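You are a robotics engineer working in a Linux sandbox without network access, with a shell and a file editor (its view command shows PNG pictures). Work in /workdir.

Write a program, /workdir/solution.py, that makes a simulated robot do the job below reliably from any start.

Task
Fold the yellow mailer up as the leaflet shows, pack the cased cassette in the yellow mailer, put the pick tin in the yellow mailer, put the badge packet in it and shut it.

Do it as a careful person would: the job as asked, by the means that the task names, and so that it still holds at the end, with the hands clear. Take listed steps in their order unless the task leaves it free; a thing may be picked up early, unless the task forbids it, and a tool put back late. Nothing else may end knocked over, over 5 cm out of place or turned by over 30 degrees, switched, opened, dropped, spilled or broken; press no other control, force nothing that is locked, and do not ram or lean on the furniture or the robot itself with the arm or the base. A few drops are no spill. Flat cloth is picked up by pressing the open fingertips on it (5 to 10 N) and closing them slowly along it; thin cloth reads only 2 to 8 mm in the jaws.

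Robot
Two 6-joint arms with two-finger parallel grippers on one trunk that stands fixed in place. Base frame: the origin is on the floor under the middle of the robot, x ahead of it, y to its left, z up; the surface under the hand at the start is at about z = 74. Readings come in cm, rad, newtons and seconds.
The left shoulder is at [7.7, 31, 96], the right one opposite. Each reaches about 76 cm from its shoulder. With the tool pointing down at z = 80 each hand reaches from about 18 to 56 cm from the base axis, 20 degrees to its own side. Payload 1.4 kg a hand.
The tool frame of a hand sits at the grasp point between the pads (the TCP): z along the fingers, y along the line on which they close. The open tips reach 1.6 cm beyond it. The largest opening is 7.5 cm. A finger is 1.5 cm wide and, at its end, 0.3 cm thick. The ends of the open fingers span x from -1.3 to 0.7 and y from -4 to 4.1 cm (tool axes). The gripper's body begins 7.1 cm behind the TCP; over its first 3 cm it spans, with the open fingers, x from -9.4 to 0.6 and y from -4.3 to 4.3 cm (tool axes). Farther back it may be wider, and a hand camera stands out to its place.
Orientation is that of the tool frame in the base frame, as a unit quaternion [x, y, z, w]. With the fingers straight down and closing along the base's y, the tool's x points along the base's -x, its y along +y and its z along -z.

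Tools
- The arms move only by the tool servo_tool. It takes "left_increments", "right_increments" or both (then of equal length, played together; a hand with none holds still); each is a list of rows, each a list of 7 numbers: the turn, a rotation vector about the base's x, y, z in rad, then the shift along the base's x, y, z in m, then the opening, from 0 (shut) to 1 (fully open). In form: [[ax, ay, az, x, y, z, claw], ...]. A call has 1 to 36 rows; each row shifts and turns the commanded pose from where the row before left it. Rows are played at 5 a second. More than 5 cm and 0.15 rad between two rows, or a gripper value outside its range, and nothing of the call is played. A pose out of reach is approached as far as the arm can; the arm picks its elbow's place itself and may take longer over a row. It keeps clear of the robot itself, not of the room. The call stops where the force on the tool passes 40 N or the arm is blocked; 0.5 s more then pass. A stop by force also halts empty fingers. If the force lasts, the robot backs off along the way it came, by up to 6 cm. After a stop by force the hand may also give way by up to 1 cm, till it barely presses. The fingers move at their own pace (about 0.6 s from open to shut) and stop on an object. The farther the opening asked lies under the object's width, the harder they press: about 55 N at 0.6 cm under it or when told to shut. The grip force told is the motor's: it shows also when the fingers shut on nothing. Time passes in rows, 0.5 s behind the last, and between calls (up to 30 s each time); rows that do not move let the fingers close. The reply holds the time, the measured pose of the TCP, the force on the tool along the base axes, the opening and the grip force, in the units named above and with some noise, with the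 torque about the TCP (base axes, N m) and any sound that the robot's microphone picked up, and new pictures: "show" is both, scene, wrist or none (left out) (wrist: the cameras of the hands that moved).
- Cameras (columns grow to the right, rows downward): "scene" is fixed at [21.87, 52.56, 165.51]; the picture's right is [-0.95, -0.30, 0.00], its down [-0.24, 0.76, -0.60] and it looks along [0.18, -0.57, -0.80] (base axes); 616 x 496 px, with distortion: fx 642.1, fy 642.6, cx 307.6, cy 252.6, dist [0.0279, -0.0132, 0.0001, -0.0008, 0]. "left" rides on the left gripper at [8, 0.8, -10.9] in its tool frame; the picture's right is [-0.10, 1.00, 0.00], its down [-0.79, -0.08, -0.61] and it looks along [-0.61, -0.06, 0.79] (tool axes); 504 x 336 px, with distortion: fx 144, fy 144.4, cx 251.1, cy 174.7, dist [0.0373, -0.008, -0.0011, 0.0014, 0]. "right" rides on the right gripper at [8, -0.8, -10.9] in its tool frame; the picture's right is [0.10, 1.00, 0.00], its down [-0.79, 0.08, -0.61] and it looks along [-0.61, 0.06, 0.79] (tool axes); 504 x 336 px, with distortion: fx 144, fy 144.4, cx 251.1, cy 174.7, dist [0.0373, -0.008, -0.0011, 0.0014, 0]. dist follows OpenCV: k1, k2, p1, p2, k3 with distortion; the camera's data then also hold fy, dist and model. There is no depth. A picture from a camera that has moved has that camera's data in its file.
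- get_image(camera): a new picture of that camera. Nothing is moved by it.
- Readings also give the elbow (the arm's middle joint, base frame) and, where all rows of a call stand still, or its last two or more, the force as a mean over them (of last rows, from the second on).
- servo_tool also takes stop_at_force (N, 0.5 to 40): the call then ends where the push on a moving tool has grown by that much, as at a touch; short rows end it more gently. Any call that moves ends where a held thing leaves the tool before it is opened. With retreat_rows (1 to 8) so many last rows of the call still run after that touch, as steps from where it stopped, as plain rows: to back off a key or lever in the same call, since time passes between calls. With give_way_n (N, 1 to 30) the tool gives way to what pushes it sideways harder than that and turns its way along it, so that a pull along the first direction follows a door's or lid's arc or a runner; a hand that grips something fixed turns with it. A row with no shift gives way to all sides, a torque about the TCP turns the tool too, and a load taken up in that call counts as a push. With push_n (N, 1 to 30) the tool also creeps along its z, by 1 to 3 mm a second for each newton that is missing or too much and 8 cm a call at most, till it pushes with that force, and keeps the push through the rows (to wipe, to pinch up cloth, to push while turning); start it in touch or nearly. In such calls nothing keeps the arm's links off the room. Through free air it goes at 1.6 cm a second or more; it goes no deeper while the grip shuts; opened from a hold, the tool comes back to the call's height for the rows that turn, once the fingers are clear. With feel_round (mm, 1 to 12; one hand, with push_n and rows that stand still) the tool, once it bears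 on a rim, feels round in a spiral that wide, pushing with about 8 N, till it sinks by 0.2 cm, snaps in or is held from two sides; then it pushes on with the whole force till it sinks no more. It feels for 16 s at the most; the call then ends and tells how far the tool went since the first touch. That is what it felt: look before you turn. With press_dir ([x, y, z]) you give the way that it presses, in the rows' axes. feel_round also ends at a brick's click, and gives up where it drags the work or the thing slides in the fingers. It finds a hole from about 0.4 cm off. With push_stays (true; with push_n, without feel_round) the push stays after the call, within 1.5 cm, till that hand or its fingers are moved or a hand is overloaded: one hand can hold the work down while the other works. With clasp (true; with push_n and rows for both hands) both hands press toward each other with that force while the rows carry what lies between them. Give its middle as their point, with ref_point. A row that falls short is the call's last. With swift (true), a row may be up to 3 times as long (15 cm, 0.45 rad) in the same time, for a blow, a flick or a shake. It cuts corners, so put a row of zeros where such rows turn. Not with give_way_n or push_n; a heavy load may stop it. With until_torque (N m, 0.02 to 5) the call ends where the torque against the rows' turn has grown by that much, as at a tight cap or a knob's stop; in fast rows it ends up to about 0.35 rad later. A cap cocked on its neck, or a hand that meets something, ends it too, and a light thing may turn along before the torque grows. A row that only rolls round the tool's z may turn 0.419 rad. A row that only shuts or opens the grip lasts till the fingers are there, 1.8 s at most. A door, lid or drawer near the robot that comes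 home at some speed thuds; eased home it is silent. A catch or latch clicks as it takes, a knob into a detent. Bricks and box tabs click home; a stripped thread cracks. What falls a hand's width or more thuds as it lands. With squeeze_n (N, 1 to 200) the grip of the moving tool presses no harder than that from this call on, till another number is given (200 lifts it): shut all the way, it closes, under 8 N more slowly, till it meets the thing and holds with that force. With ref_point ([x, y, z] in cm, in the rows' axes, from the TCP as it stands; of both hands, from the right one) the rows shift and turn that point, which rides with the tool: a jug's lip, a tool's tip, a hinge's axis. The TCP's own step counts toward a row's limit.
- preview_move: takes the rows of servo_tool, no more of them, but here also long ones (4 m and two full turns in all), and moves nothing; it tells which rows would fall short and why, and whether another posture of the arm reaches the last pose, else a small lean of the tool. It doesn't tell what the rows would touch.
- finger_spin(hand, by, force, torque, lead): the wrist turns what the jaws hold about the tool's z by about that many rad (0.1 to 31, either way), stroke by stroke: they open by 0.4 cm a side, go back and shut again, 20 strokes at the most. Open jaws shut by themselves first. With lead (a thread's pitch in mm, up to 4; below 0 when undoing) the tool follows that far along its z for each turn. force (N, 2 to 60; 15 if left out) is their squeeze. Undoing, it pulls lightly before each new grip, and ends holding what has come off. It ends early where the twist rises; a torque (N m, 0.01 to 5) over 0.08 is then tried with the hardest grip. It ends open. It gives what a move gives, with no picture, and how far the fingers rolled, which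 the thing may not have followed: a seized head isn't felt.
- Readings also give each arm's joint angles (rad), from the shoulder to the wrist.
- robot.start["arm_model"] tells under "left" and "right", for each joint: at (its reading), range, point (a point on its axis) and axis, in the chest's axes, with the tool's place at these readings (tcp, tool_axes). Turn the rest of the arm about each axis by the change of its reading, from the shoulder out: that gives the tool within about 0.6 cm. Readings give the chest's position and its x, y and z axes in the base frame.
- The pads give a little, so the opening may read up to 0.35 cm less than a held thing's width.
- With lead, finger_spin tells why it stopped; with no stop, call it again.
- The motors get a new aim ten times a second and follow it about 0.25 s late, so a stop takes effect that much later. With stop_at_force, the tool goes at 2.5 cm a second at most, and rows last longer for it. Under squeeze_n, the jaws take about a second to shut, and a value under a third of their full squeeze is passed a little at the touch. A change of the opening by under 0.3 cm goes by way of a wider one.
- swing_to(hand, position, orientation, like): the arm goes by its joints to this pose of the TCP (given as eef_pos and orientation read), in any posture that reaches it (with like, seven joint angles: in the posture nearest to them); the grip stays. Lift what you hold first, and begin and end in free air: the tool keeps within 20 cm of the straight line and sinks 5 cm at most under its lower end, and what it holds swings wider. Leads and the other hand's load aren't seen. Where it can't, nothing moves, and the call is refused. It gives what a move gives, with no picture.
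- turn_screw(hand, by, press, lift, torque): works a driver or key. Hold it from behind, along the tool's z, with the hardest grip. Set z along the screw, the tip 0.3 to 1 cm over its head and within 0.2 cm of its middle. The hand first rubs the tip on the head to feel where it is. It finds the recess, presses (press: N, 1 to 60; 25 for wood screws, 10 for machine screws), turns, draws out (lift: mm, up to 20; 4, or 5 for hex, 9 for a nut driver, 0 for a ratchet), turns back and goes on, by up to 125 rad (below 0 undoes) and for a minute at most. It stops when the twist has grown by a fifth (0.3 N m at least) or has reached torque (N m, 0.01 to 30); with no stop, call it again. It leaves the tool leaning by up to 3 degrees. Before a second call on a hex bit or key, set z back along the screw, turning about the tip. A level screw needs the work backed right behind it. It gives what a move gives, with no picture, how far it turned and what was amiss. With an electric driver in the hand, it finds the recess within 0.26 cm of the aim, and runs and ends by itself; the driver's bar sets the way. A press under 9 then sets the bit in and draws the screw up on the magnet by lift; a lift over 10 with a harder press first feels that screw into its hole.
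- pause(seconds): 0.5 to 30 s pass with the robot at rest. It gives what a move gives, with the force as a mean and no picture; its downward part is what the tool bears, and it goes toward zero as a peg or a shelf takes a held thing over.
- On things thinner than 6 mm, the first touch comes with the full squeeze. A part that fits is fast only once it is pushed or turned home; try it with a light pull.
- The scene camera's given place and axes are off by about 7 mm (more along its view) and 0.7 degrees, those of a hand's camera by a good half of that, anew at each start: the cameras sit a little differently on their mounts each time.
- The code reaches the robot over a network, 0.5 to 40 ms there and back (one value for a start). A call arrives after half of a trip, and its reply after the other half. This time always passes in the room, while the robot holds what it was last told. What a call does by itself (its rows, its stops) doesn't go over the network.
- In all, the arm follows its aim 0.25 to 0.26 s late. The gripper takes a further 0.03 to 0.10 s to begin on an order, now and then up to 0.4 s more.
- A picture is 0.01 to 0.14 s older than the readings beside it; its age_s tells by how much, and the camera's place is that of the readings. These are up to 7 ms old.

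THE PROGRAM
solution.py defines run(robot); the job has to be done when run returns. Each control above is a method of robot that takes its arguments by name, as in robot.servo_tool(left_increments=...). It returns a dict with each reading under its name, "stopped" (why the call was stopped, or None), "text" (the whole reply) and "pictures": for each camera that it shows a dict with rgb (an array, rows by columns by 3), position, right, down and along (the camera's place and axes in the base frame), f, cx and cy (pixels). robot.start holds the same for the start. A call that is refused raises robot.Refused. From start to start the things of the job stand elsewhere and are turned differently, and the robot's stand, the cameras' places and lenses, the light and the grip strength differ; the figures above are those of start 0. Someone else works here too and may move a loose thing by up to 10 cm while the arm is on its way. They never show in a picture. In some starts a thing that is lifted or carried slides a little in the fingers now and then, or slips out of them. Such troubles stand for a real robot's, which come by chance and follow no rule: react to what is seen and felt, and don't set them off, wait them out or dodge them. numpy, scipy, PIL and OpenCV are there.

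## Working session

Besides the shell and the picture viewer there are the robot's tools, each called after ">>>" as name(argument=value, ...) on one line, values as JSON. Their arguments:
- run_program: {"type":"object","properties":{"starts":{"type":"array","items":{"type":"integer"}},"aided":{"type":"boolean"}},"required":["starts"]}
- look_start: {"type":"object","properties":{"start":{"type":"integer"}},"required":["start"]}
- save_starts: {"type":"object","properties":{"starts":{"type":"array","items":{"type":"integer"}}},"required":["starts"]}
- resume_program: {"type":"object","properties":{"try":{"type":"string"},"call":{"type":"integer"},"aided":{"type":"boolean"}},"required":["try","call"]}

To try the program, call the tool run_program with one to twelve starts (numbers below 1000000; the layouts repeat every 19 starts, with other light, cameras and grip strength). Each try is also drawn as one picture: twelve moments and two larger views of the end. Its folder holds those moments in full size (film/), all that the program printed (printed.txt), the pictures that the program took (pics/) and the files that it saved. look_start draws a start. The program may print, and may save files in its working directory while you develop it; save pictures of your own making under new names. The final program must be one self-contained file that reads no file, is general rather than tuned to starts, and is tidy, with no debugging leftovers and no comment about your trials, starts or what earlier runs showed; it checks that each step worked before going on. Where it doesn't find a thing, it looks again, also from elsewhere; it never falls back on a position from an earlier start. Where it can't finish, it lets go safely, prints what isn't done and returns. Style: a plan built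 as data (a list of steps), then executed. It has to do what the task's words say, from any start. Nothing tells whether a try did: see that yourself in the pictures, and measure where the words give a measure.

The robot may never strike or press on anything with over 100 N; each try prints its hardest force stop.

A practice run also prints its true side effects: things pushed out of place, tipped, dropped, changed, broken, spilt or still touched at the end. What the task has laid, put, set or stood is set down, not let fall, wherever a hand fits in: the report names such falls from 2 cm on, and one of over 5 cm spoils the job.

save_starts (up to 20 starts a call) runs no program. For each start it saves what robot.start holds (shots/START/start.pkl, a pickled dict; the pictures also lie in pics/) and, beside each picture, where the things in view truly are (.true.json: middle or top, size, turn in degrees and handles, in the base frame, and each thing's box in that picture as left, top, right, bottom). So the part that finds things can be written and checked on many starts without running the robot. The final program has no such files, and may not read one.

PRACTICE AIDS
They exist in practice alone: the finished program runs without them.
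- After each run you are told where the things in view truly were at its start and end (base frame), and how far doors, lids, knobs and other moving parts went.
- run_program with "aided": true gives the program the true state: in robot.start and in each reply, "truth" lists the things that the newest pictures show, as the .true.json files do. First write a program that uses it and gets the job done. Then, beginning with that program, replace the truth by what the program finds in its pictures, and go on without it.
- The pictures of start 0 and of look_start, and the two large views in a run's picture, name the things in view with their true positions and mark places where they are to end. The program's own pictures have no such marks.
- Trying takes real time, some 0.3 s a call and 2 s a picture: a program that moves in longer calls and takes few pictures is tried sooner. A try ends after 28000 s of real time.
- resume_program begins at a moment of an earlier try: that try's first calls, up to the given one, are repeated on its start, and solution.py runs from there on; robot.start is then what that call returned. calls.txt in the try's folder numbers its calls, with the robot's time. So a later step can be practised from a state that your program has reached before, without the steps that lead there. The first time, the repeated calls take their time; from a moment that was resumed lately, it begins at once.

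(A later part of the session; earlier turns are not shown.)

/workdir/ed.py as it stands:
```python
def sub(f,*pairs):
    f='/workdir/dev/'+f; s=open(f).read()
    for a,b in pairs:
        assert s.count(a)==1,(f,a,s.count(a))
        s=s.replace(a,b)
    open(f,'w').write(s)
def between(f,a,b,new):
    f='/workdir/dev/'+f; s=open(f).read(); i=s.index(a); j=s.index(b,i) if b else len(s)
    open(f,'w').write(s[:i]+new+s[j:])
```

```bash
cd /workdir && ls && wc -l dev/*.py && cat mk.sh && grep -n "Friction takes the edge" dev/h_fold.py && awk 'length>120{print FILENAME": "FNR}' dev/[a-i]_*.py
```

```text
__pycache__
cal.pkl
cal0.py
cal1.py
cal2.pkl
cal2.py
cal3.py
cal4.py
d1.txt
d2.txt
dev
dev_ctx18_backup
dr.sh
dry.py
ds.py
e1.py
e2.py
ed.py
fin.py
fit0.py
kp.py
last.sh
lg.sh
mk.sh
mont.py
o1.txt
o2.txt
off.py
pics
reach.py
rl.py
runs
shots
solution.py
solution_094.py
st.py
start0
t1.py
t10.py
t11.py
t12.py
t13.py
t14.py
t2.py
t20.py
t21.py
t22.py
t23.py
t24.py
t25.py
t26.py
t27.py
t3.py
t30.py
t31.py
t32.py
t33.py
t4.py
t40.py
t41.py
t42.py
t43.py
t5.py
t50.py
t51.py
t52.py
t6.py
t60.py
t61.py
t62.py
t63.py
t64.py
t7.py
t70.py
t71.py
t72.py
t8.py
t80.py
t81.py
t9.py
t90.py
tmpl.py
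util.py
v
v.png
vt.py
w.sh
x_ear.py
   185 dev/a_kin.py
   145 dev/b_move.py
    52 dev/c_model.py
   331 dev/d_sight.py
   167 dev/e_items.py
   207 dev/f_job.py
   451 dev/g_items.py
   622 dev/h_fold.py
   100 dev/i_plan.py
    30 dev/x0.py
    21 dev/x1.py
    47 dev/x10.py
    74 dev/x11.py
    25 dev/x12.py
   109 dev/x13.py
   107 dev/x14.py
   112 dev/x15.py
   204 dev/x16.py
   210 dev/x17.py
   213 dev/x17_ok.py
    22 dev/x2.py
    21 dev/x3.py
    23 dev/x4.py
    47 dev/x5.py
    38 dev/x6.py
    26 dev/x7.py
    20 dev/x8.py
    40 dev/x9.py
     1 dev/x_cal.py
   111 dev/x_common.py
   140 dev/x_dev.py
    23 dev/x_prev.py
    21 dev/x_scan.py
     1 dev/x_state.py
  3946 total
#!/bin/bash
# mk.sh            : final program
# mk.sh dev [RUN STEP] [STOP]: with the recorder; RUN STEP resumes before that step
cd /workdir
cat dev/[a-i]_*.py > solution.py
if [ "$1" = dev ]; then
python3 - "$@" >> solution.py <<'P'
import sys,pickle,glob,base64,os
a=sys.argv[2:]
print('\nSTOP=',int(os.environ.get('STOP',99)))
if a:
    f=glob.glob(f'runs/{a[0]}*/states.pkl')[0]; s=pickle.load(open(f,'rb'))[int(a[1])]
    print('STATE=',repr(base64.b64encode(pickle.dumps(s,2)).decode())); print(f.split('/')[1],'call',s['call'],file=sys.stderr)
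else: print('STATE=None')
P
cat dev/x_dev.py >> solution.py
fi
python3 -m py_compile solution.py
32:    # Friction takes the edge up only under a push that is neither too light nor too hard, so each go pushes differently.
dev/h_fold.py: 32
```

```bash
cd /workdir && cat dev/h_fold.py
```

```text
# ---------------------------------------------------------------- steps: folding up the tray

def springs_back_to(angle):
    """Where a fold comes to rest after it has been bent this far."""
    return 0.55 * (angle - 11)


def near_place(job):
    return squared(max(35, job.room.near + 6), job.middle)


def wall_place(job):
    return frame(1.5 * X) @ near_place(job)


def fold_back_ear(job, side):
    """One hand holds the blank; a finger of the other works the ear's edge up, slips under it and lays it over."""
    sign, helper, ear = SIDES[side], OTHER[side], f"{side} back ear"

    def finger(x, z, lean=62):
        return put((sign * x, 9.5, z), attitude(90, lean, 90 + sign * 90), -sign * 2.17), 3.75

    def arc(radius, angle):
        x, _, z = spot("right back ear", {"right back ear": angle}, 9 + radius, 0)
        return finger(x, z, max(52, 62 - angle / 10))

    job.move({side: [finger(17, 12, 40)], helper: [(leaning(-sign * 8, 2, 12, 25), 4)]})
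    job.hold_down(helper, -sign * 3.5, 9.5, lean=10, opening=4, depth=3.8)
    job.go(side, finger(16.5, 4))
    # Friction takes the edge up only under a push that is neither too light nor too hard, so each go pushes differently.
    for radius in (4.2, 3.8, 4.5, 3.5, None):
        job.expect(ear, job.folds[ear], 0, 60)
        job.look()
        if job.folds[ear] > 9:
            break
        if radius is None:
            raise Trouble(f"the finger does not get under the {ear}")
        job.go(side, finger(16, 2), finger(15.8, -0.6), step=1)
        job.go(side, finger(9 + radius, -0.5), step=0.5)
        job.go(side, *[arc(radius + (4.35 - radius) * angle / 60, angle) for angle in range(10, 61, 10)], step=0.8)
        job.go(side, finger(16.5, 4), step=1.5)
    job.go(side, finger(16, 2), finger(15.8, -0.6), step=1)
    job.go(side, finger(12.6, -0.5), step=0.5)
    job.expect(ear, 90, 0, 120)
    job.go(side, *[arc(3.8, angle) for angle in (*range(10, 171, 16), 180, 190)], step=1.2)
    job.go(side, finger(6, 4, 52), finger(8, 8, 52), step=2)
    job.rise(helper, 6)
    job.move({side: [finger(16, 13, 35)], helper: [(frame((-sign * 10, -4, 7)) @ job.aim(helper), 4)]})
    job.look()


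def back_ear_stands(job, side):
    return job.folds[f"{side} back ear"] > 72


def hold_flap(job):
    job.hold_down("left", -16.5, -2, lean=25, opening=JAWS, depth=1.4)


def take_back_ear(job, least_lean=0):
    """Pinches the right back ear, the handle for the back wall; returns the tool's pose and its lean."""
    def at(lean):
        return put(spot("right back ear", job.folds, 12.5, 10.9, CARD / 2), attitude(90, lean, 90), depth=0.9)

    job.rise("right")
    lean = job.easiest("right", np.arange(least_lean, 40, 5), lambda lean: [at(lean), raised(at(lean), 7)])
    job.go("right", (raised(at(lean), 7), 3), rest=1)
    job.look()
    job.go("right", (raised(at(lean), 4), 3), (at(lean), 3), step=1.5)
    job.pinch("right", 0.1, 0.6)
    if job.folds["base"] < 5:
        return at(lean), lean
    wall = job.folds["back wall"]
    angles = np.linspace(wall - job.folds["base"], wall + 3, 5)
    job.go("right", *[(with_back_wall(job, at(lean), angle), 0) for angle in angles], step=1.5)
    job.folds["base"] = 0
    hold_flap(job)
    leave_back_ear(job)
    return take_back_ear(job, least_lean)


def leave_back_ear(job):
    job.grip("right", 3, rest=1)
    job.go("right", (raised(backed(job.aim("right"), 4), 3), 3), step=2)


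def with_back_wall(job, tool, angle, opened=0):
    """Where a tool that holds the right back ear gets to as the wall is turned to an angle and the ear is opened."""
    ear = "right back ear"
    return placement(ear, {"back wall": angle, ear: job.folds[ear] - opened}) @ invert(placement(ear, job.folds)) @ tool


def forward_place(job, x, wall):
    """A place near this x from which the lid, raised with the back wall, stays short of what stands behind."""
    x = max(x + max(0, job.middle) / 2, job.room.near + 10.5)
    return squared(min(x, job.room.far(job.middle) - 32 + 0.27 * wall), job.middle)


def crease_back_wall(job, rest, forward):
    """Bends the back wall up so that it stays at an angle; takes the mailer forward unless that needs another go."""
    tool, lean = take_back_ear(job)
    job.rise("left")
    start = job.folds["back wall"]
    top = min(11 + (rest + 6) / 0.55, start + 62 - lean)
    end = max(start, springs_back_to(top))
    place = forward_place(job, forward, end) if forward and (end > rest + 1 or start > rest - 4) else near_place(job)
    job.expect("back wall", start, 0, 70)
    # The table's friction helps the bend when the mailer is pulled, and twists the ear out of line when it is pushed.
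    pulled = place[0, 3] < job.mailer.pose[0, 3]
    job.go("right", *[(job.towards(place, share * pulled) @ with_back_wall(job, tool, start + share * (top - start)), 0)
                      for share in np.linspace(0, 1, 9)[1:]], step=1.5, rest=15)
    job.go("right", *[(job.towards(place, pulled) @ with_back_wall(job, tool, angle), 0)
                      for angle in np.linspace(top, end + 5, 5)[1:]], step=1.5)
    job.go("right", (job.towards(place) @ with_back_wall(job, tool, end + 2), 0), step=1.5)
    job.mailer.pose, job.folds["back wall"] = place, end
    if end < 40:
        hold_flap(job)
    leave_back_ear(job)
    job.look(1.5)


def back_wall_stays(job, rest, forward):
    behind = forward and forward_place(job, forward, rest)[0, 3] - job.mailer.pose[0, 3] > 2.5
    return job.folds["back wall"] > rest - 4 and not behind


def crease_front_wall(job):
    """The left hand holds the front wall down while the right tips the rest of the blank up."""
    def thumb(z, x=-7):
        return put((x, -7.6, z), turn(X, 15) @ attitude(0, 20, 0)), 0

    def tipped(angle):
        return about(np.array([0, -5.9, CARD / 2]), X, angle) @ tool, 0

    tool, _ = take_back_ear(job)
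    job.rise("left")
    job.go("left", thumb(12, -10), thumb(8), thumb(1.5))
    job.bear_down("left", thumb(CARD)[0], 2.3, force=17)
    top = job.easiest("right", range(60, 40, -4), lambda angle: [tipped(angle)[0]])
    job.expect("front wall", 22, 0, 50)
    job.go("right", *[tipped(angle) for angle in np.linspace(0, top, 9)[1:]], step=1.5, rest=10)
    job.go("right", *[tipped(angle) for angle in np.linspace(top, 24, 6)[1:]], step=2)
    job.go("left", thumb(3), thumb(12, -12))
    job.go("right", *[tipped(angle) for angle in (16, 8, 0)], step=2, rest=2)
    job.look(1.5)
    hold_flap(job)
    leave_back_ear(job)


def front_wall_is_creased(job):
    return job.folds["front wall"] > 15


def at_front_wall(angle, tilt, opening, along=5.5, inward=CARD / 2, slant=45, outer=False, sink=0.0):
    """The left hand at the front wall's edge, with its middle or its outer finger where the wall is at this angle."""
    axes = np.c_[np.cross(Z, heading(90 - slant)), Z, heading(90 - slant)]
    rotation = placement("front wall", {"front wall": tilt})[:3, :3] @ axes
    point = spot("front wall", {"front wall": angle}, -5, -5.9 - along, inward) - sink * Z
    return put(point, rotation, -opening / 2 * outer), opening


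def round_front_wall(job):
    """The open left hand with its fingers on both sides of the front wall's edge."""
    start = job.folds["front wall"]
    return at_front_wall(start, max(55, start), 4, 5.8, -0.9, outer=True)[0]


def bend_front_wall(job):
    """The left hand pinches the front wall's edge and bends it far over, while the right holds the base down."""
    hand, start = at_front_wall, job.folds["front wall"]
    job.expect("front wall", start, 0, 120)
    job.go("left", (backed(round_front_wall(job), 4), 4), (round_front_wall(job), 4), step=1)
    first = max(60, start)
    job.go("left", hand(max(40, start), max(58, start), 2.5, inward=0, outer=True), hand(first, first, 0, sink=0.8),
           step=0.7, rest=2)
    job.check_hold("left", 0.1, 0.6)
    job.rise("right", 13)
    place = near_place(job)
    job.go("left", *[(job.towards(place, min(1, (angle - first) / (115 - first)))
                      @ hand(angle, angle, 0, sink=0.2 + angle / 150)[0], 0)
                     for angle in np.linspace(first, 126, 8)[1:]], step=1.5)
    job.mailer.pose, job.folds["front wall"] = place, 122
    job.expect("front wall", 122, 90, 140)
    job.look(1.5)
    job.hold_down("right", 4.6, 3, lean=10, opening=1.5, depth=2.7, force=11)
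    job.expect("front wall", 86, 30, 120)
    job.go("left", hand(140, 120, 2.4, 6.2, 0, outer=True), hand(152, 108, 3.3, 6.4, 0, 40, True),
           hand(166, 96, 3.8, 6.4, 0, 38, True), step=1)
    job.go("left", hand(180, 94, 3.8, 6.6, 0, 38, True), step=0.7)
    job.hands.wait(12)
    off = hand(80, 90, 3.8, 6.2, -0.7, 38, True)[0]
    job.go("left", *[hand(angle, 90, 3.8, 6.2, 0, 38, True) for angle in range(165, 89, -15)], (off, 3.8),
           (backed(off, 5), 3.8), step=1.5, rest=1)


def stand_front_wall(job):
    """Looks along the front wall and, unless it stands, bends it so far that it springs back to upright."""
    paths = {"left": [(put((-12, -10, 13), attitude(45, 20, 45)), 4)]}
    if job.attempt or job.folds["base"] > 5:        # with its front wall up, the blank rocks back unless it is held
        job.rise("right")
        job.hold_down("right", 16.5, 0, lean=0, opening=JAWS, depth=2.0)
        job.folds["base"] = 0
        job.look(2)
    else:
        paths["right"] = [(leaning(14, 0, 14, 20), 3)]
    job.move(paths)
    job.go("left", (backed(round_front_wall(job), 5), 4), step=3, rest=1)
    job.expect("front wall", job.folds["front wall"], 0, 100)
    job.look()
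    if job.folds["base"] > 5:
        raise Trouble("the blank has rocked back")
    if job.folds["front wall"] < 78:
        bend_front_wall(job)
    for side in SIDES:
        job.expect(f"{side} front ear", -10, -30, 20)
    along_wall = job.views("left")
    job.stand_by("left")
    job.look(earlier=along_wall)


def front_wall_stands(job):
    return job.folds["front wall"] > 74


def fold_front_ear(job, side):
    """One hand holds the blank; the other pinches the ear from above and turns it right round."""
    sign, ear = SIDES[side], f"{side} front ear"

    def hand(angle, turned=None, wall=None):
        folds = {**job.folds, "front wall": wall or job.folds["front wall"]}
        rotation = placement(ear, {**folds, ear: turned or angle})[:3, :3] @ np.c_[-sign * X, sign * Z, Y]
        return put(spot(ear, {**folds, ear: angle}, sign * 12.9, -10.7, CARD / 2), rotation)

    job.hold_down(OTHER[side], -sign * 16.5, 0, lean=0, opening=JAWS, depth=2.0)
    job.rise(side)
    first = max(28, job.folds[ear])
    job.go(side, (backed(hand(job.folds[ear], first), 7), 4), rest=1)
    job.look()
    start = job.folds[ear]
    job.expect(ear, 90, -20, 130)
    job.go(side, (backed(hand(start, first), 5), 4), (hand(start, first), 4), step=1.5)
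    job.go(side, (hand(first), 0), step=0.7, rest=2)
    job.check_hold(side, 0.1, 0.6)
    job.go(side, *[(hand(angle), 0) for angle in np.linspace(first, 168, 13)[1:]], step=1, rest=15)
    # An ear on a wall that leans outward would prop the side wall's top up, so the wall is left leaning inward.
    job.go(side, *[(hand(angle), 0) for angle in range(150, 89, -12)], (hand(90, wall=97), 0), step=1, rest=2)
    job.grip(side, 3, rest=1)
    job.go(side, (raised(job.aim(side), 8), 3), step=2)
    job.folds["front wall"] = 86
    job.look()


def front_ear_stands(job, side):
    return 75 < job.folds[f"{side} front ear"] < 110


def hold_back_wall_up(job):
    """The right hand holds the wall upright by its ear, leant and turned out to leave room for the left one."""
    if job.folds["base"] < 5 and job.folds["left outer wall"] < 15:
        hold_flap(job)
    tool, _ = take_back_ear(job, np.clip(job.folds["back wall"] - 36, 0, 30))
    job.rise("left", 9)
    start, place = job.folds["back wall"], wall_place(job)
    job.go("right", *[(job.towards(place, share)
                       @ with_back_wall(job, tool, start + share * (95 - start), 9 * share), 0)
                      for share in np.linspace(0, 1, 7)[1:]], step=1.5, rest=5)
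    job.mailer.pose = place
    job.expect("back wall", 92, 32, 104)
    job.look(2)
    if job.folds["back wall"] < 84:
        raise Trouble("the back wall did not come up")


def take_left_wall(job, y=2.5, z=4.0, lean=45):
    """The left hand pinches its finished wall, farther back if its camera would come close to the robot."""
    def hand(y, z):
        return leaning(-8.95, y, z, lean)

    y = next((y for y in np.arange(y, 4.5) if job.reaches("left", hand(y - 2, z))), 4.5)
    job.go("left", (hand(y, 11), 3.4), step=3)
    job.go("left", (hand(y, z), 3.4), step=1.5)
    job.pinch("left", 0.6, 1.4)


def wall_hand(side, x, z, lean, opening):
    """A hand at a side wall with the inner face of its outer finger at a point, leant toward the box."""
    sign = SIDES[side]
    return put((sign * x, 0.5, z), turn(Y, sign * lean) @ attitude(90, 30, 90), sign * opening / 2), opening


def lift_side_wall(job, side, held):
    """The other hand rolls the box, so that a finger gets under the long flap and stands it up."""
    sign, helper = SIDES[side], OTHER[side]

    def under(outer, bend, along):
        folds = {"right outer wall": outer, "right wall top": bend, "right inner wall": bend}
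        return wall_hand(side, *spot("right inner wall", folds, 17.32 + along, 0)[::2], min(55, 38 + outer / 2.5), 0)

    rolled = about(np.array([-sign * 9.32, 0, 0]), Y, -sign * 9) @ held
    job.move({helper: [(rolled, 0)], side: [wall_hand(side, 26.5, 9, 25, 0)]}, step=2)
    job.go(side, wall_hand(side, 26, 1.3, 32, 0), wall_hand(side, 24, 1.2, 40, 0), wall_hand(side, 21.8, 1.4, 46, 0),
           step=1.5)
    job.move({helper: [(held, 0)], side: [under(25, 4, 3.2)]}, step=1)
    job.go(side, *[under(angle, angle / 8, 2.8) for angle in (40, 55, 70, 85)], step=1.5)
    job.folds.update({f"{side} wall top": 6, f"{side} inner wall": 5})
    job.expect(f"{side} outer wall", 84, 0, 100)
    job.look()
    if job.folds[f"{side} outer wall"] < 65:
        raise Trouble(f"the {side} wall did not come up")


def over_wall(side, angle, radius, lean, opening, ahead=0.0):
    """A hand with a finger on the long flap as that is folded over the top of a side wall by an angle."""
    x, _, z = np.array([9.32, 0, 7.46]) + turn(Y, -angle) @ [-ahead, 0, radius]
    return wall_hand(side, x, z, lean, opening)


def catching_path(side):
    """The way of a hand onto a side wall that has been rolled before and has sprung half open."""
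    return [wall_hand(side, *place, 6.4) for place in ((19, 15, 40), (14, 12, 52), (12, 9.5, 55), (7, 10, 45))]


def curling_path(side):
    return [over_wall(side, *values) for values in
            ((70, 4.1, 28, 6.4, 0.5), (95, 4.5, 14, 6.4, 0.5), (120, 5.0, 0, 5.8, 0.4), (138, 5.8, -10, 5.6, 0.3))]


def curl_side_wall(job, side, held):
    """One finger rolls the long flap inward and down while the other stays outside the wall."""
    if job.folds[f"{side} wall top"] + job.folds[f"{side} inner wall"] < 45:
        lift_side_wall(job, side, held)
        path = [over_wall(side, *values) for values in ((10, 3.4, 55, 3), (20, 3.5, 52, 5.5), (45, 3.8, 42, 6.2, 0.4))]
    else:
        first, *path = catching_path(side)
        job.go(side, first)
    job.go(side, *path, step=1.2)
    job.go(side, *curling_path(side), step=1)
    job.folds.update({f"{side} outer wall": 90, f"{side} wall top": 95, f"{side} inner wall": 42})


def seat_side_wall(job, side):
    """Squeezes the inner wall against the outer, then presses the wall down with the palm till its tabs click home."""
    def squeezing(opening):
        x, _, z = np.array([9.5, 0, 7.6]) + turn(Y, -15) @ [-opening, 0, -4.9]
        return wall_hand(side, x, z, -15, opening)

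    def astride(z, opening, back=0.0):
        return leaning(SIDES[side] * 8.9, 0.5 - back, z, 33), opening

    def press(slack, force):
        job.grip(side, slack, rest=3)
        for depth in np.arange(1, 6.1, 0.7):
            job.go(side, astride(-depth, slack, depth / 4), step=0.5)
            if job.hands.force(side)[2] > force:
                break
        job.go(side, astride(2.5, slack), step=1)

    clicks = job.hands.clicks
    try:
        job.go(side, squeezing(4.6), squeezing(1.6), step=0.5)
        for slack in (1.0, 0.85, 1.15):
            job.grip(side, 0, rest=3)
            job.go(side, astride(3, 0), step=0.5)
            job.check_hold(side, 0.6, 1.4)
            press(slack, 25)
            if job.hands.clicks > clicks:
                break
        else:
            job.go(side, *[*catching_path(side), *curling_path(side)][::-1], step=1.2)
            raise Trouble(f"the tabs of the {side} wall do not click home")
    finally:
        if job.hands.clicks > clicks:
            for part in ("outer wall", "wall top", "inner wall", "front ear", "back ear"):
                job.folds[f"{side} {part}"] = 90
                job.mailer.locked.add(f"{side} {part}")
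    press(1.4, 18)
    job.go(side, astride(3, 2.5), step=1)


def leave_side_wall(job, side):
    """Opens the fingers and draws them out, tipped away from the other hand."""
    sign = SIDES[side]
    tipped = about(np.array([sign * 8.95, 0, 6.5]), Y, sign * 14) @ job.aim(side)
    job.grip(side, 3.2, rest=1)
    job.go(side, (tipped, 3.2), (frame((sign * 1.5, -2, 7)) @ tipped, 3.2), step=2)
    job.stand_by(side)


def roll_wall(job, side):
    """Rolls a side wall in over the ears. The first needs the back wall held up, the second is held by the first."""
    if side == "left":
        hold_back_wall_up(job)
        curl_side_wall(job, side, about(np.array([0, 5.9, CARD / 2]), X, -4) @ job.aim("right"))
    else:
        take_left_wall(job, z=4.2, lean=52)
        slide_box(job, wall_place(job))
        job.look(1.5)
        curl_side_wall(job, side, job.aim("left"))
        leave_side_wall(job, "left")
        job.look()
    seat_side_wall(job, side)
    leave_side_wall(job, side)
    if side == "left":
        leave_back_ear(job)
        job.stand_by("right")
    job.expect("back wall", 85, 30, 95)
    job.look(2)


def wall_is_rolled(job, side):
    return f"{side} inner wall" in job.mailer.locked and job.folds["back wall"] > 76


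def box_is_at(job, place):
    offset = gap(job.mailer.pose, place)
    return np.hypot(*offset[:2]) < 2.5 and abs(np.degrees(offset[5])) < 6


def take_box(job):
    """Pinches the box's left wall, clear of the lid's wing."""
    job.look(1.5)
    take_left_wall(job, *((2.5, 3.5) if job.folds["lid"] < 8 else (-2.2, 5)))


def slide_box(job, place):
    job.go("left", (job.towards(place) @ job.aim("left"), 0), step=1.5, rest=2)
    job.mailer.pose = place


def move_box(job, place):
    take_box(job)
    slide_box(job, place)
    leave_side_wall(job, "left")
    job.look(1.5)


def place_box(job):
    job.middle = PACKING_PLACE[1, 3]
    move_box(job, PACKING_PLACE)
    job.packing = True


def box_is_placed(job):
    return box_is_at(job, PACKING_PLACE)


# ---------------------------------------------------------------- steps: shutting the lid

SHUTTING_PLACE = squared(41.5, -1)


def crease_tuck(job):
    """The left hand holds the box while the right pinches the tuck flap and bends it forward."""
    def hand(lid, tuck, opening, tilt=None):
        folds = {**job.folds, "lid": lid, "tuck": tuck}
        axes = np.c_[np.cross(Z, -heading(55)), Z, -heading(55)]
        rotation = placement("tuck", {**folds, "tuck": tilt or tuck})[:3, :3] @ axes
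        return put(spot("tuck", folds, 4, 28.95, CARD / 2), rotation), opening

    job.packing = False
    take_box(job)
    slide_box(job, squared(39, -3))
    job.look()
    lid, tuck = job.folds["lid"], job.folds["tuck"]
    job.expect("tuck", 46, 0, 70)
    job.go("right", (backed(hand(lid, tuck, 5, tuck + 15)[0], 5.5), 5))
    job.go("right", hand(lid, tuck, 5, tuck + 12), step=1.5)
    job.go("right", hand(3, tuck + 6, 0), rest=2)
    job.check_hold("right", 0.1, 0.6)
    job.go("right", *[hand(3 - angle / 8.4, angle, 0) for angle in np.linspace(tuck + 6, 92, 7)[1:]], step=1.5)
    job.go("right", *[hand((48 - angle) / 6, angle, 0) for angle in (80, 65, 48)], step=1.5)
    job.go("right", hand(0, 48, 4), (backed(hand(0, 48, 4)[0], 5), 4), step=2)
    job.go("right", (leaning(20, -3, 22, 30), 4))
    slide_box(job, SHUTTING_PLACE)
    leave_side_wall(job, "left")
    job.look(1.5)


def tuck_is_creased(job):
    return job.folds["tuck"] > 35


def enter_wings(job):
    """Both hands pinch the lid's wings, fold them in and start them between the walls. One then presses the lid on."""
    def hand(side, wing, lid, tilt=0):
        sign, name = SIDES[side], f"{side} lid wing"
        wing = max(wing, start[name])
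        fingers = -heading(90 - sign * 48)
        axes = np.c_[np.cross(sign * Z, fingers), sign * Z, fingers]
        rotation = placement(name, {**start, "lid": lid, name: max(wing, tilt)})[:3, :3] @ axes
        return put(spot(name, {**start, "lid": lid, name: wing}, sign * 13.3, 20.7, CARD / 2), rotation)

    def both(opening, *states, back=0, **options):
        job.move({side: [(backed(hand(side, *state), back), opening) for state in states] for side in SIDES}, **options)

    def way_off(side, lid):
        clear = backed(hand(side, 90, lid), 3.5)
        return [hand(side, 90, lid), clear, frame((SIDES[side] * 7, 0, 2)) @ clear @ frame(rotation=turn(Y, 15))]

    def leave_wing(side):
        job.go(side, *[(pose, 2.5) for pose in way_off(side, low)], step=2)
        job.stand_by(side)

    def on_tuck(lid, tuck, off=0.2):
        return put(spot("tuck", {**start, "lid": lid, "tuck": tuck}, 2.5, 27.75, -off), attitude(90, 15, 90)), 0

    def folding(wing):
        states = [*[(angle, lid) for angle in (15, 30, 45, 60, 72, 84)], (wing - 4, (lid + half) / 2),
                  *[(wing, angle) for angle in np.linspace(half, low, 5)]]
        return {side: [(hand(side, *state), 0) for state in states] for side in SIDES}

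    job.look(1.5)
    if not box_is_at(job, SHUTTING_PLACE):
        move_box(job, SHUTTING_PLACE)
    start = dict(job.folds)
    lid, half = start["lid"], max(start["lid"], 102 - start["back wall"])
    both(5, (0, lid, 18), back=5, rest=1)
    job.look()
    both(5, (0, lid, 14), step=1.5)
    both(0, (8, lid), rest=2)
    for side in SIDES:
        job.check_hold(side, 0.1, 0.6)
    low = min(job.easiest(side, np.arange(120, 109, -2) - start["back wall"], lambda angle: way_off(side, angle))
              for side in SIDES)
    # The wrists all but meet over the box, so the wings go only as far past square as there is room for.
    wing = next((wing for wing in range(95, 89, -1) if job.gets_along(folding(wing))), 89)
    job.move(folding(wing), step=1, rest=2)
    job.folds["lid"] = low
    leave_wing("right")
    job.go("right", (leaning(18, -4, 24, 20), 0), on_tuck(low, start["tuck"], 4))
    job.go("right", on_tuck(low, start["tuck"] + 6), step=1)
    leave_wing("left")
    job.go("right", *[on_tuck(angle, 44 + angle / 4) for angle in np.linspace(low, 72, 9)[1:]], step=0.8, rest=5)
    job.go("right", (raised(job.aim("right"), 9), 0), step=1.5)
    job.stand_by()
    job.expect("lid", 42, 0, 70)
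    job.expect("tuck", 45, 20, 80)
    for side in SIDES:
        job.expect(f"{side} lid wing", 86, 35, 95)
    job.look(1.5)


def wings_are_in(job):
    return job.folds["lid"] > 30 and all(job.folds[f"{side} lid wing"] > 72 for side in SIDES)


def fork_pose(y, z, lean, opening=JAWS, finger=1):
    """The right hand, opening toward the lid, with the tip of its front (1) or rear (-1) finger at a place."""
    rotation = turn(X, lean) @ turn(Y, 26) @ attitude(180)
    return frame((0, y, z) - rotation @ [0.7, finger * opening / 2, 1.6], rotation)


def lift_lid(job):
    """Raises the lid by the edge of the tuck flap, till that flap can swing in over the front wall."""
    def under(lid, ahead=1.3):
        _, y, z = spot("tuck", {**job.folds, "lid": lid}, 0, 31.55)
        return fork_pose(y + ahead, z - 1.9, 42), JAWS

    lid = job.folds["lid"]
    job.go("right", (raised(under(lid, -2)[0], 10), JAWS), under(lid, -2), step=3)
    job.go("right", *[under(angle) for angle in np.linspace(lid, 36, 6)], under(36, -3), step=1)
    job.go("right", (raised(job.aim("right"), 7), JAWS))
    job.stand_by("right")
    job.expect("lid", 45, 10, 90)
    job.expect("tuck", 45, 20, 80)
    job.look(1.5)


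def shut_lid(job):
    """The left hand backs the box. The right one forks the tuck flap, steers it behind the front wall and presses."""
    def prop(x, y, z):
        return put((x, y, z), attitude(0, 54, 0)), 5.5

    def fork(y, z, lean, opening=JAWS, finger=1, step=0.6):
        pose = fork_pose(y, z, lean, opening, finger)
        job.go("right", (frame(bias) @ pose, opening), step=step)
        reached = carry(invert(job.mailer.pose) @ job.hands.pose("right") @ invert(pose), (0, y, z))
        bias[1:] = np.clip(bias + 0.7 * ((0, y, z) - reached), -2.5, 2.5)[1:]

    def leaves_room(x):
        way = [(fork_pose(y, z, 16), JAWS) for y, z in ((-5, 21), (-4.5, 18), (-4, 15), (-2, 13), (-0.5, 11))]
        return job.gets_along({"right": way, "left": [prop(x, 8.5, 5)] * len(way)})

    bias = np.zeros(3)
    job.look(1.5)
    if job.folds["lid"] + job.folds["back wall"] > 141:
        lift_lid(job)
    across = next(filter(leaves_room, (3, 2, 1)), 0)
    job.go("left", prop(-15, 9, 11), prop(-13, 11.2, 6), prop(across, 11.2, 5))
    job.go("left", prop(across, 9.2, 5), step=0.7)
    fork(-6, 21, 15, step=4)
    job.look(1.5)
    fork(-6, 15.8, 15, step=1)
    for y, z in ((-6.1, 14), (-5.5, 12.3), (-4.3, 11.2), (-4.1, 10.8)):
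        fork(y, z, 18)
    for values in ((-4.1, 10.4, 22, 5.6), (-4.2, 9.4, 27, 5.3), (-4.4, 8.4, 32, 5.2), (-4.7, 8.3, 22, 5.3),
                   (-5, 8.3, 12, 5.5)):
        fork(*values)
    bias[1] = 0
    for values in ((0.2, 9.3, 7, 6.3), (-0.2, 8.8, 2), (-0.6, 8, 0), (-0.6, 6.8, 0)):
        fork(*values, finger=-1)
    job.expect("lid", 95, 10, 100)
    job.expect("tuck", 84, 30, 100)
    job.go("right", (raised(job.aim("right"), 10), JAWS), step=1)
    job.go("left", prop(across, 11.2, 5), prop(-14, 11.2, 7))
    job.stand_by()
    job.look(1.5)


def press_lid(job):
    job.go("right", (leaning(0, -3, 13, 15), 0))
    job.go("right", (leaning(0, -3, 3, 15), 0), step=1, rest=3)
    job.go("right", (leaning(0, -3, 13, 15), 0), step=1.5)
    job.stand_by()
    job.expect("lid", 95, 40, 100)
    job.look(1.5)


def lid_is_shut(job):
    return job.folds["lid"] + job.folds["back wall"] > 172
```

```bash
cd /workdir && cat dev/f_job.py dev/i_plan.py; cat w.sh; cat fin.py
```

```text
# ---------------------------------------------------------------- the job at hand

WORLD = np.eye(4)

# Opposite corners of the folded tray, of its upright lid with the wings, and of the tuck flap.
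OPEN_BOX = [((-9.6, -6.6, 0), (9.6, 6.8, 7.8)), ((-14.7, 6.3, 8), (14.7, 7.8, 18.6)), ((-8, 7, 18), (8, 8.8, 26))]


def put(point, rotation, aside=0.0, depth=1.6):
    """The pose of a tool so turned whose fingertip, this far aside of its middle, is at the point."""
    return frame(np.asarray(point) - rotation @ [0.05, aside, depth], rotation)


def leaning(x, y, z, lean=0):
    """In the mailer's frame: fingertips at a point, with the hand's back and its lean toward the lid."""
    return put((x, y, z), attitude(90, lean, 90))


def raised(pose, height):
    return frame((0, 0, height)) @ pose


def backed(pose, distance):
    return pose @ frame((0, 0, -distance))


def squared(x, y):
    """The mailer's pose at a place on the table, with its lid away from the robot."""
    return frame((x, y, TABLE), turn(Z, -90))


class Job:
    """The robot and what it knows. Paths are lists of (tool pose, opening), by default in the mailer's frame."""

    def __init__(self, robot):
        self.robot = robot
        self.hands = Hands(robot)
        self.mailer = Mailer(self.hands)
        self.items = {item.name: item for item in things_to_pack()}
        self.room = None
        self.middle = -4.0
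        self.packing = False
        self.unsure = {}
        self.attempt = 0

    @property
    def folds(self):
        return self.mailer.folds

    @property
    def box(self):
        """The pose of the box while it stands open to be packed."""
        return self.mailer.pose if self.packing else None

    def loose(self, but):
        """The items still on the table, but for one."""
        return [item for item in self.items.values() if item is not but and not item.packed]

    def views(self, *cameras):
        return [self.mailer.view(camera, self.robot.get_image(camera=camera)["pictures"][camera])
                for camera in cameras or ("scene", *SIDES)]

    def expect(self, name, angle, low, high):
        """Notes that a fold is about to change, so that the next look measures it."""
        self.folds[name], self.unsure[name] = angle, (low, high)

    def look(self, doubt=1.0, earlier=()):
        views = [*self.views(), *earlier]
        if not self.mailer.track(views, doubt, self.unsure):
            raise Trouble("the mailer does not look as expected")
        self.unsure = {}
        return views

    def in_world(self, paths, base=None):
        base = self.mailer.pose if base is None else base
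        return {side: [(base @ pose, opening) for pose, opening in path] for side, path in paths.items()}

    def move(self, paths, base=None, **options):
        self.hands.move(self.in_world(paths, base), **options)

    def gets_along(self, paths):
        return self.hands.gets_along(self.in_world(paths))

    def go(self, side, *path, **options):
        self.move({side: path}, **options)

    def aim(self, side):
        return invert(self.mailer.pose) @ self.hands.aim[side]

    def grip(self, side, opening, **options):
        self.go(side, (self.aim(side), opening), **options)

    def rise(self, side, height=12):
        """Takes a hand straight up to at least this height over the table."""
        now = self.aim(side)
        if now[2, 3] < height - 1:
            self.go(side, (raised(now, height - now[2, 3]), self.hands.opening[side]))

    def pinch(self, side, low, high, **options):
        """Shuts the fingers and makes sure that they hold something of about this thickness."""
        self.grip(side, 0, rest=2, **options)
        self.check_hold(side, low, high)

    def check_hold(self, side, low, high):
        if not low < self.hands.width(side) < high:
            raise Trouble(f"the {side} fingers read {self.hands.width(side):.1f} cm")

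    def reaches(self, side, *poses):
        return self.hands.reaches(side, *[self.mailer.pose @ pose for pose in poses])

    def is_clear(self, side, poses, box, opening=JAWS):
        """Whether a hand, with a thing in it, gets to these poses in the world and keeps off the open box, if any."""
        def clearance(pose):
            balls = np.r_[arm_balls(self.hands.arm[side], pose, opening), [[*pose[:3, 3], min(4, opening)]]]
            points = carry(invert(box), balls[:, :3])
            return min((np.linalg.norm(points - np.clip(points, *corners), axis=1) - balls[:, 3]).min()
                       for corners in OPEN_BOX)

        return self.hands.reaches(side, *poses) and (box is None or all(clearance(pose) > 0.7 for pose in poses))

    def way_round(self, side, start, goal, box):
        """Poses in the world that lead to a goal, as far out from the box as need be; None if there are none."""
        if box is None:
            return [goal]
        outward = SIDES[side] * box[:3, 0]
        for distance in (-99, 23, 28, 33):
            way = [frame(outward * max(0, distance - outward @ (pose - box)[:3, 3])) @ pose for pose in (start, goal)]
            legs = [(a, b, np.linalg.norm(gap(a, b) * (1, 1, 1, 9, 9, 9))) for a, b in zip([start, *way], [*way, goal])]
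            poses = [blend(a, b, 1 - along / length)
                     for a, b, length in legs for along in np.arange(0, length - 0.1, 4)]
            if self.is_clear(side, poses, box):
                return [*way, goal]
        return None

    def travel(self, side, goal, opening, **options):
        """Takes a hand to a pose in the world, round the box if that is in the way."""
        way = self.way_round(side, self.hands.aim[side], goal, self.box) or [goal]
        self.go(side, *[(pose, opening) for pose in way], base=WORLD, **options)

    def easiest(self, side, choices, poses_for):
        """The first choice whose poses are all in reach."""
        for choice in choices:
            if self.reaches(side, *poses_for(choice)):
                return choice
        raise Trouble(f"the work is out of the {side} hand's reach")

    def towards(self, place, share=1.0):
        """The motion, in the mailer's frame, that takes the mailer this share of the way to a place."""
        return invert(self.mailer.pose) @ blend(self.mailer.pose, place, share)

    def hold_down(self, side, x, y, lean, opening, depth, force=None):
        """Presses the fingertips on card that lies on the table, leaning the hand as far as its reach needs."""
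        def hand(z, lean, aside):
            return put((x, y, z), attitude(90, lean, 90 + SIDES[side] * aside))

        choices = product([*range(lean, 50, 5), *range(lean - 5, -1, -5)], (0, 35))
        choice = self.easiest(side, choices, lambda choice: [hand(z, *choice) for z in (12, -depth)])
        self.go(side, (hand(12, *choice), opening), (hand(1.5, *choice), opening))
        self.bear_down(side, hand(CARD, *choice), depth, force)

    def bear_down(self, side, touch, depth, force=None):
        """Sends a hand this deep below the pose at which it touches, or till it presses with the force."""
        for share in np.linspace(0.5, 1, 5) if force else [1]:
            self.go(side, (raised(touch, -share * depth), self.hands.opening[side]), step=0.7)
            if force and self.hands.force(side)[2] > force:
                break

    def miss(self, side, pose):
        """The shift, in the mailer's frame, from where the tool is to a pose."""
        return pose[:3, 3] - carry(invert(self.mailer.pose), self.hands.pose(side)[:3, 3])

    def drag(self, paths, extra=6, limit=7.0):
        """Slides pressed fingertips along paths, leading each hand by as much as friction holds it back.
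        A hand that sticks fast presses less."""
        leads, eased = dict.fromkeys(paths, np.zeros(3)), dict.fromkeys(paths, 0.0)
        last = len(next(iter(paths.values()))) - 1
        for index in [*range(last), *[last] * extra]:
            before = {side: self.hands.pose(side) for side in paths}
            self.move({side: [(frame(leads[side] + eased[side] * Z) @ path[index], self.hands.opening[side])]
                       for side, path in paths.items()}, step=1.0)
            misses = {side: self.miss(side, path[index]) * (1, 1, 0) for side, path in paths.items()}
            for side, path in paths.items():
                moved = np.linalg.norm(gap(before[side], self.hands.pose(side))[:3])
                if moved < 0.3 and np.linalg.norm(misses[side]) > 1.5 and np.linalg.norm(leads[side]) > 2:
                    eased[side] = min(0.9, eased[side] + 0.3)
                lead = np.clip(leads[side] + 0.7 * misses[side], -limit, limit)
                ahead = raised(path[min(index + 1, last)], 1)
                leads[side] = next((lead * share for share in (1, 0.75, 0.5)
                                    if self.reaches(side, frame(lead * share) @ ahead)), 0 * lead)
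            if index == last and np.abs(list(misses.values())).max() < 0.5:
                break
        self.move({side: [(raised(path[-1], eased[side]), self.hands.opening[side])] for side, path in paths.items()})

    def stand_by(self, *sides):
        """Takes hands up and out to the sides, from where their cameras see the work."""
        paths = {}
        for side in sides or SIDES:
            now, opening = self.hands.aim[side], self.hands.opening[side]
            home = put((34, self.middle - SIDES[side] * 21, TABLE + 17), attitude(0, 20, 0))
            rise = max(0, TABLE + 13 - now[2, 3])
            ways = [frame(now[:3, 3] + rise * Z, blend(now, home, share)[:3, :3]) for share in (0, 0.25, 0.5, 1)]
            up = next((way for way in ways if self.hands.reaches(side, way)), home)
            way = self.way_round(side, up, home, self.box) or [home]
            paths[side] = [(up, opening), *[(pose, 4) for pose in way]]
        self.move(paths, WORLD, exact=False, squeeze_n=200)


# ---------------------------------------------------------------- the plan

# A step's "springs" name the folds that move if it has to let go midway: likely angle, least and most.
# A "whole" step counts only when it has run to its end.
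Step = namedtuple("Step", "title act check arguments springs tries whole", defaults=(None, (), {}, 5, False))

BACK = {"back wall": (25, 0, 70)}
LID = {"lid": (15, -10, 100), "tuck": (45, 20, 100), "left lid wing": (55, -5, 95), "right lid wing": (55, -5, 95)}


def sprung_wall(side):
    return {f"{side} outer wall": (48, 0, 92), f"{side} wall top": (45, 0, 92), f"{side} inner wall": (35, 0, 100)}


PLAN = [
    Step("find the mailer and the things to pack", survey, whole=True),
    Step("bring far things within reach", gather, all_in_reach, tries=6),
    Step("choose where to fold", choose_middle, whole=True),
    Step("make room for folding", make_room, has_room, ("ears",), tries=6),
    Step("square the blank up", square_up, is_square, tries=8),
    Step("fold the left back ear", fold_back_ear, back_ear_stands, ("left",), {"left back ear": (45, 0, 120)}),
    Step("fold the right back ear", fold_back_ear, back_ear_stands, ("right",), {"right back ear": (45, 0, 120)}),
    Step("make room for rolling the walls", make_room, has_room, ("walls",)),
    Step("crease the back wall", crease_back_wall, back_wall_stays, (18, 38.5), BACK),
    Step("crease the front wall", crease_front_wall, front_wall_is_creased, (), {"front wall": (15, 0, 50)}),
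    Step("bend the back wall further", crease_back_wall, back_wall_stays, (33, None), BACK),
    Step("raise the back wall halfway", crease_back_wall, back_wall_stays, (42, 41), BACK),
    Step("stand the front wall up", stand_front_wall, front_wall_stands, (), {"front wall": (60, 0, 120)}, 6, True),
    Step("fold the right front ear in", fold_front_ear, front_ear_stands, ("right",),
         {"right front ear": (45, -20, 130)}),
    Step("fold the left front ear in", fold_front_ear, front_ear_stands, ("left",),
         {"left front ear": (45, -20, 130)}),
    Step("roll the left wall in", roll_wall, wall_is_rolled, ("left",),
         {"back wall": (45, 20, 95), **sprung_wall("left")}),
    Step("roll the right wall in", roll_wall, wall_is_rolled, ("right",), sprung_wall("right")),
    Step("set the box in the middle", place_box, box_is_placed),
    Step("pack the cased cassette", pack, is_packed, ("cased cassette",), tries=6),
    Step("pack the pick tin", pack, is_packed, ("pick tin",), tries=6),
    Step("pack the badge packet", pack, is_packed, ("badge packet",), tries=6),
    Step("crease the tuck flap", crease_tuck, tuck_is_creased, (), {"lid": (0, -10, 20), "tuck": (25, 0, 70)}),
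    Step("fold the lid's wings in", enter_wings, wings_are_in, (), LID),
    Step("shut the lid", shut_lid, lid_is_shut, (), {"lid": (45, 10, 100), "tuck": (50, 20, 100)}),
    Step("press the lid home", press_lid, lid_is_shut, (), {"lid": (90, 40, 100)}, 2),
]


def let_go(job):
    """Opens both hands a little, backs them off the work and takes them up."""
    hands = job.hands
    for side in SIDES:
        opening = min(JAWS, max(3, hands.width(side) + 1))
        now = hands.aim[side] = hands.pose(side)
        job.go(side, (now, opening), base=WORLD, rest=2, exact=False)
        if now[2, 3] < TABLE + 12 and hands.reaches(side, backed(now, 4)):
            with suppress(Trouble):
                job.go(side, (backed(now, 4), opening), base=WORLD, step=1.5)
    job.stand_by()
    for side in SIDES:
        hands.reset(side)


def recover(job, step):
    """After trouble: lets go and sees how things now stand; tells whether that worked."""
    try:
        let_go(job)
        if job.room:
            for name, limits in step.springs.items():
                if name not in job.mailer.locked:
                    job.expect(name, *limits)
            job.look(3)
        return True
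    except (Trouble, job.robot.Refused) as trouble:
        print(f"Trouble while letting go: {trouble}.")
        return False


def carry_out(job, step):
    """Tries a step till its check passes; tells whether it did."""
    for job.attempt in range(step.tries):
        try:
            step.act(job, *step.arguments)
            seen = True
        except (Trouble, job.robot.Refused) as trouble:
            print(f"Trouble ({step.title}): {trouble}.")
            seen = recover(job, step) and not step.whole
        if seen and (step.check is None or step.check(job, *step.arguments)):
            return True
        print(f"Not yet done: {step.title}.")
    return False


def run(robot):
    job = Job(robot)
    for index, step in enumerate(PLAN):
        if not carry_out(job, step):
            print("Not done: " + "; ".join(rest.title for rest in PLAN[index:]) + ".")
            return
    print("The mailer is folded, packed and shut.")
#!/bin/bash
# w.sh RUN START FROM TO N: log without item noise
./lg.sh $1 $2 $3 $4 | sed -E 's/ (cassette|tin|packet)\[[^]]*\]//g; s/ STOP stopped in row/ STOP/; s/\(the readings are.*//' | cut -c1-${6:-250} | head -${5:-60}
# fin.py RUN : last true places of the items in the mailer's frame
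import sys,glob,pickle,numpy as np
from st import *
for d in sorted(glob.glob(f'runs/{sys.argv[1]}_start*')):
    S=pickle.load(open(d+'/states.pkl','rb')); st=unplain(S[21]) if 21 in S else None
    if not st: print(d,'no state'); continue
    T=st['truth']; m=T['yellow mailer']; P=frame((*m['centre'][:2],74),turn(Z,m['yaw']))
    print(d[-3:], [(n.split()[1], carry(invert(P),T[n]['centre']).round(1).tolist(), round(T[n]['tilt'])) for n in ('cased cassette','pick tin','badge packet')], 'clicks',st['hands']['clicks'])
```

```bash
cd /workdir && python3 - <<'P'
exec(open('/workdir/ed.py').read())
sub('h_fold.py',("    # Friction takes the edge up only under a push that is neither too light nor too hard, so each go pushes differently.\n",
"    # Friction takes the edge up only under a push that is neither too light nor too hard, so each go differs.\n"))
P
STOP=15 ./mk.sh dev; ls runs | tail -5
```

```text
097_start201
097_start202
097_start204
097_start206
097_start210
```

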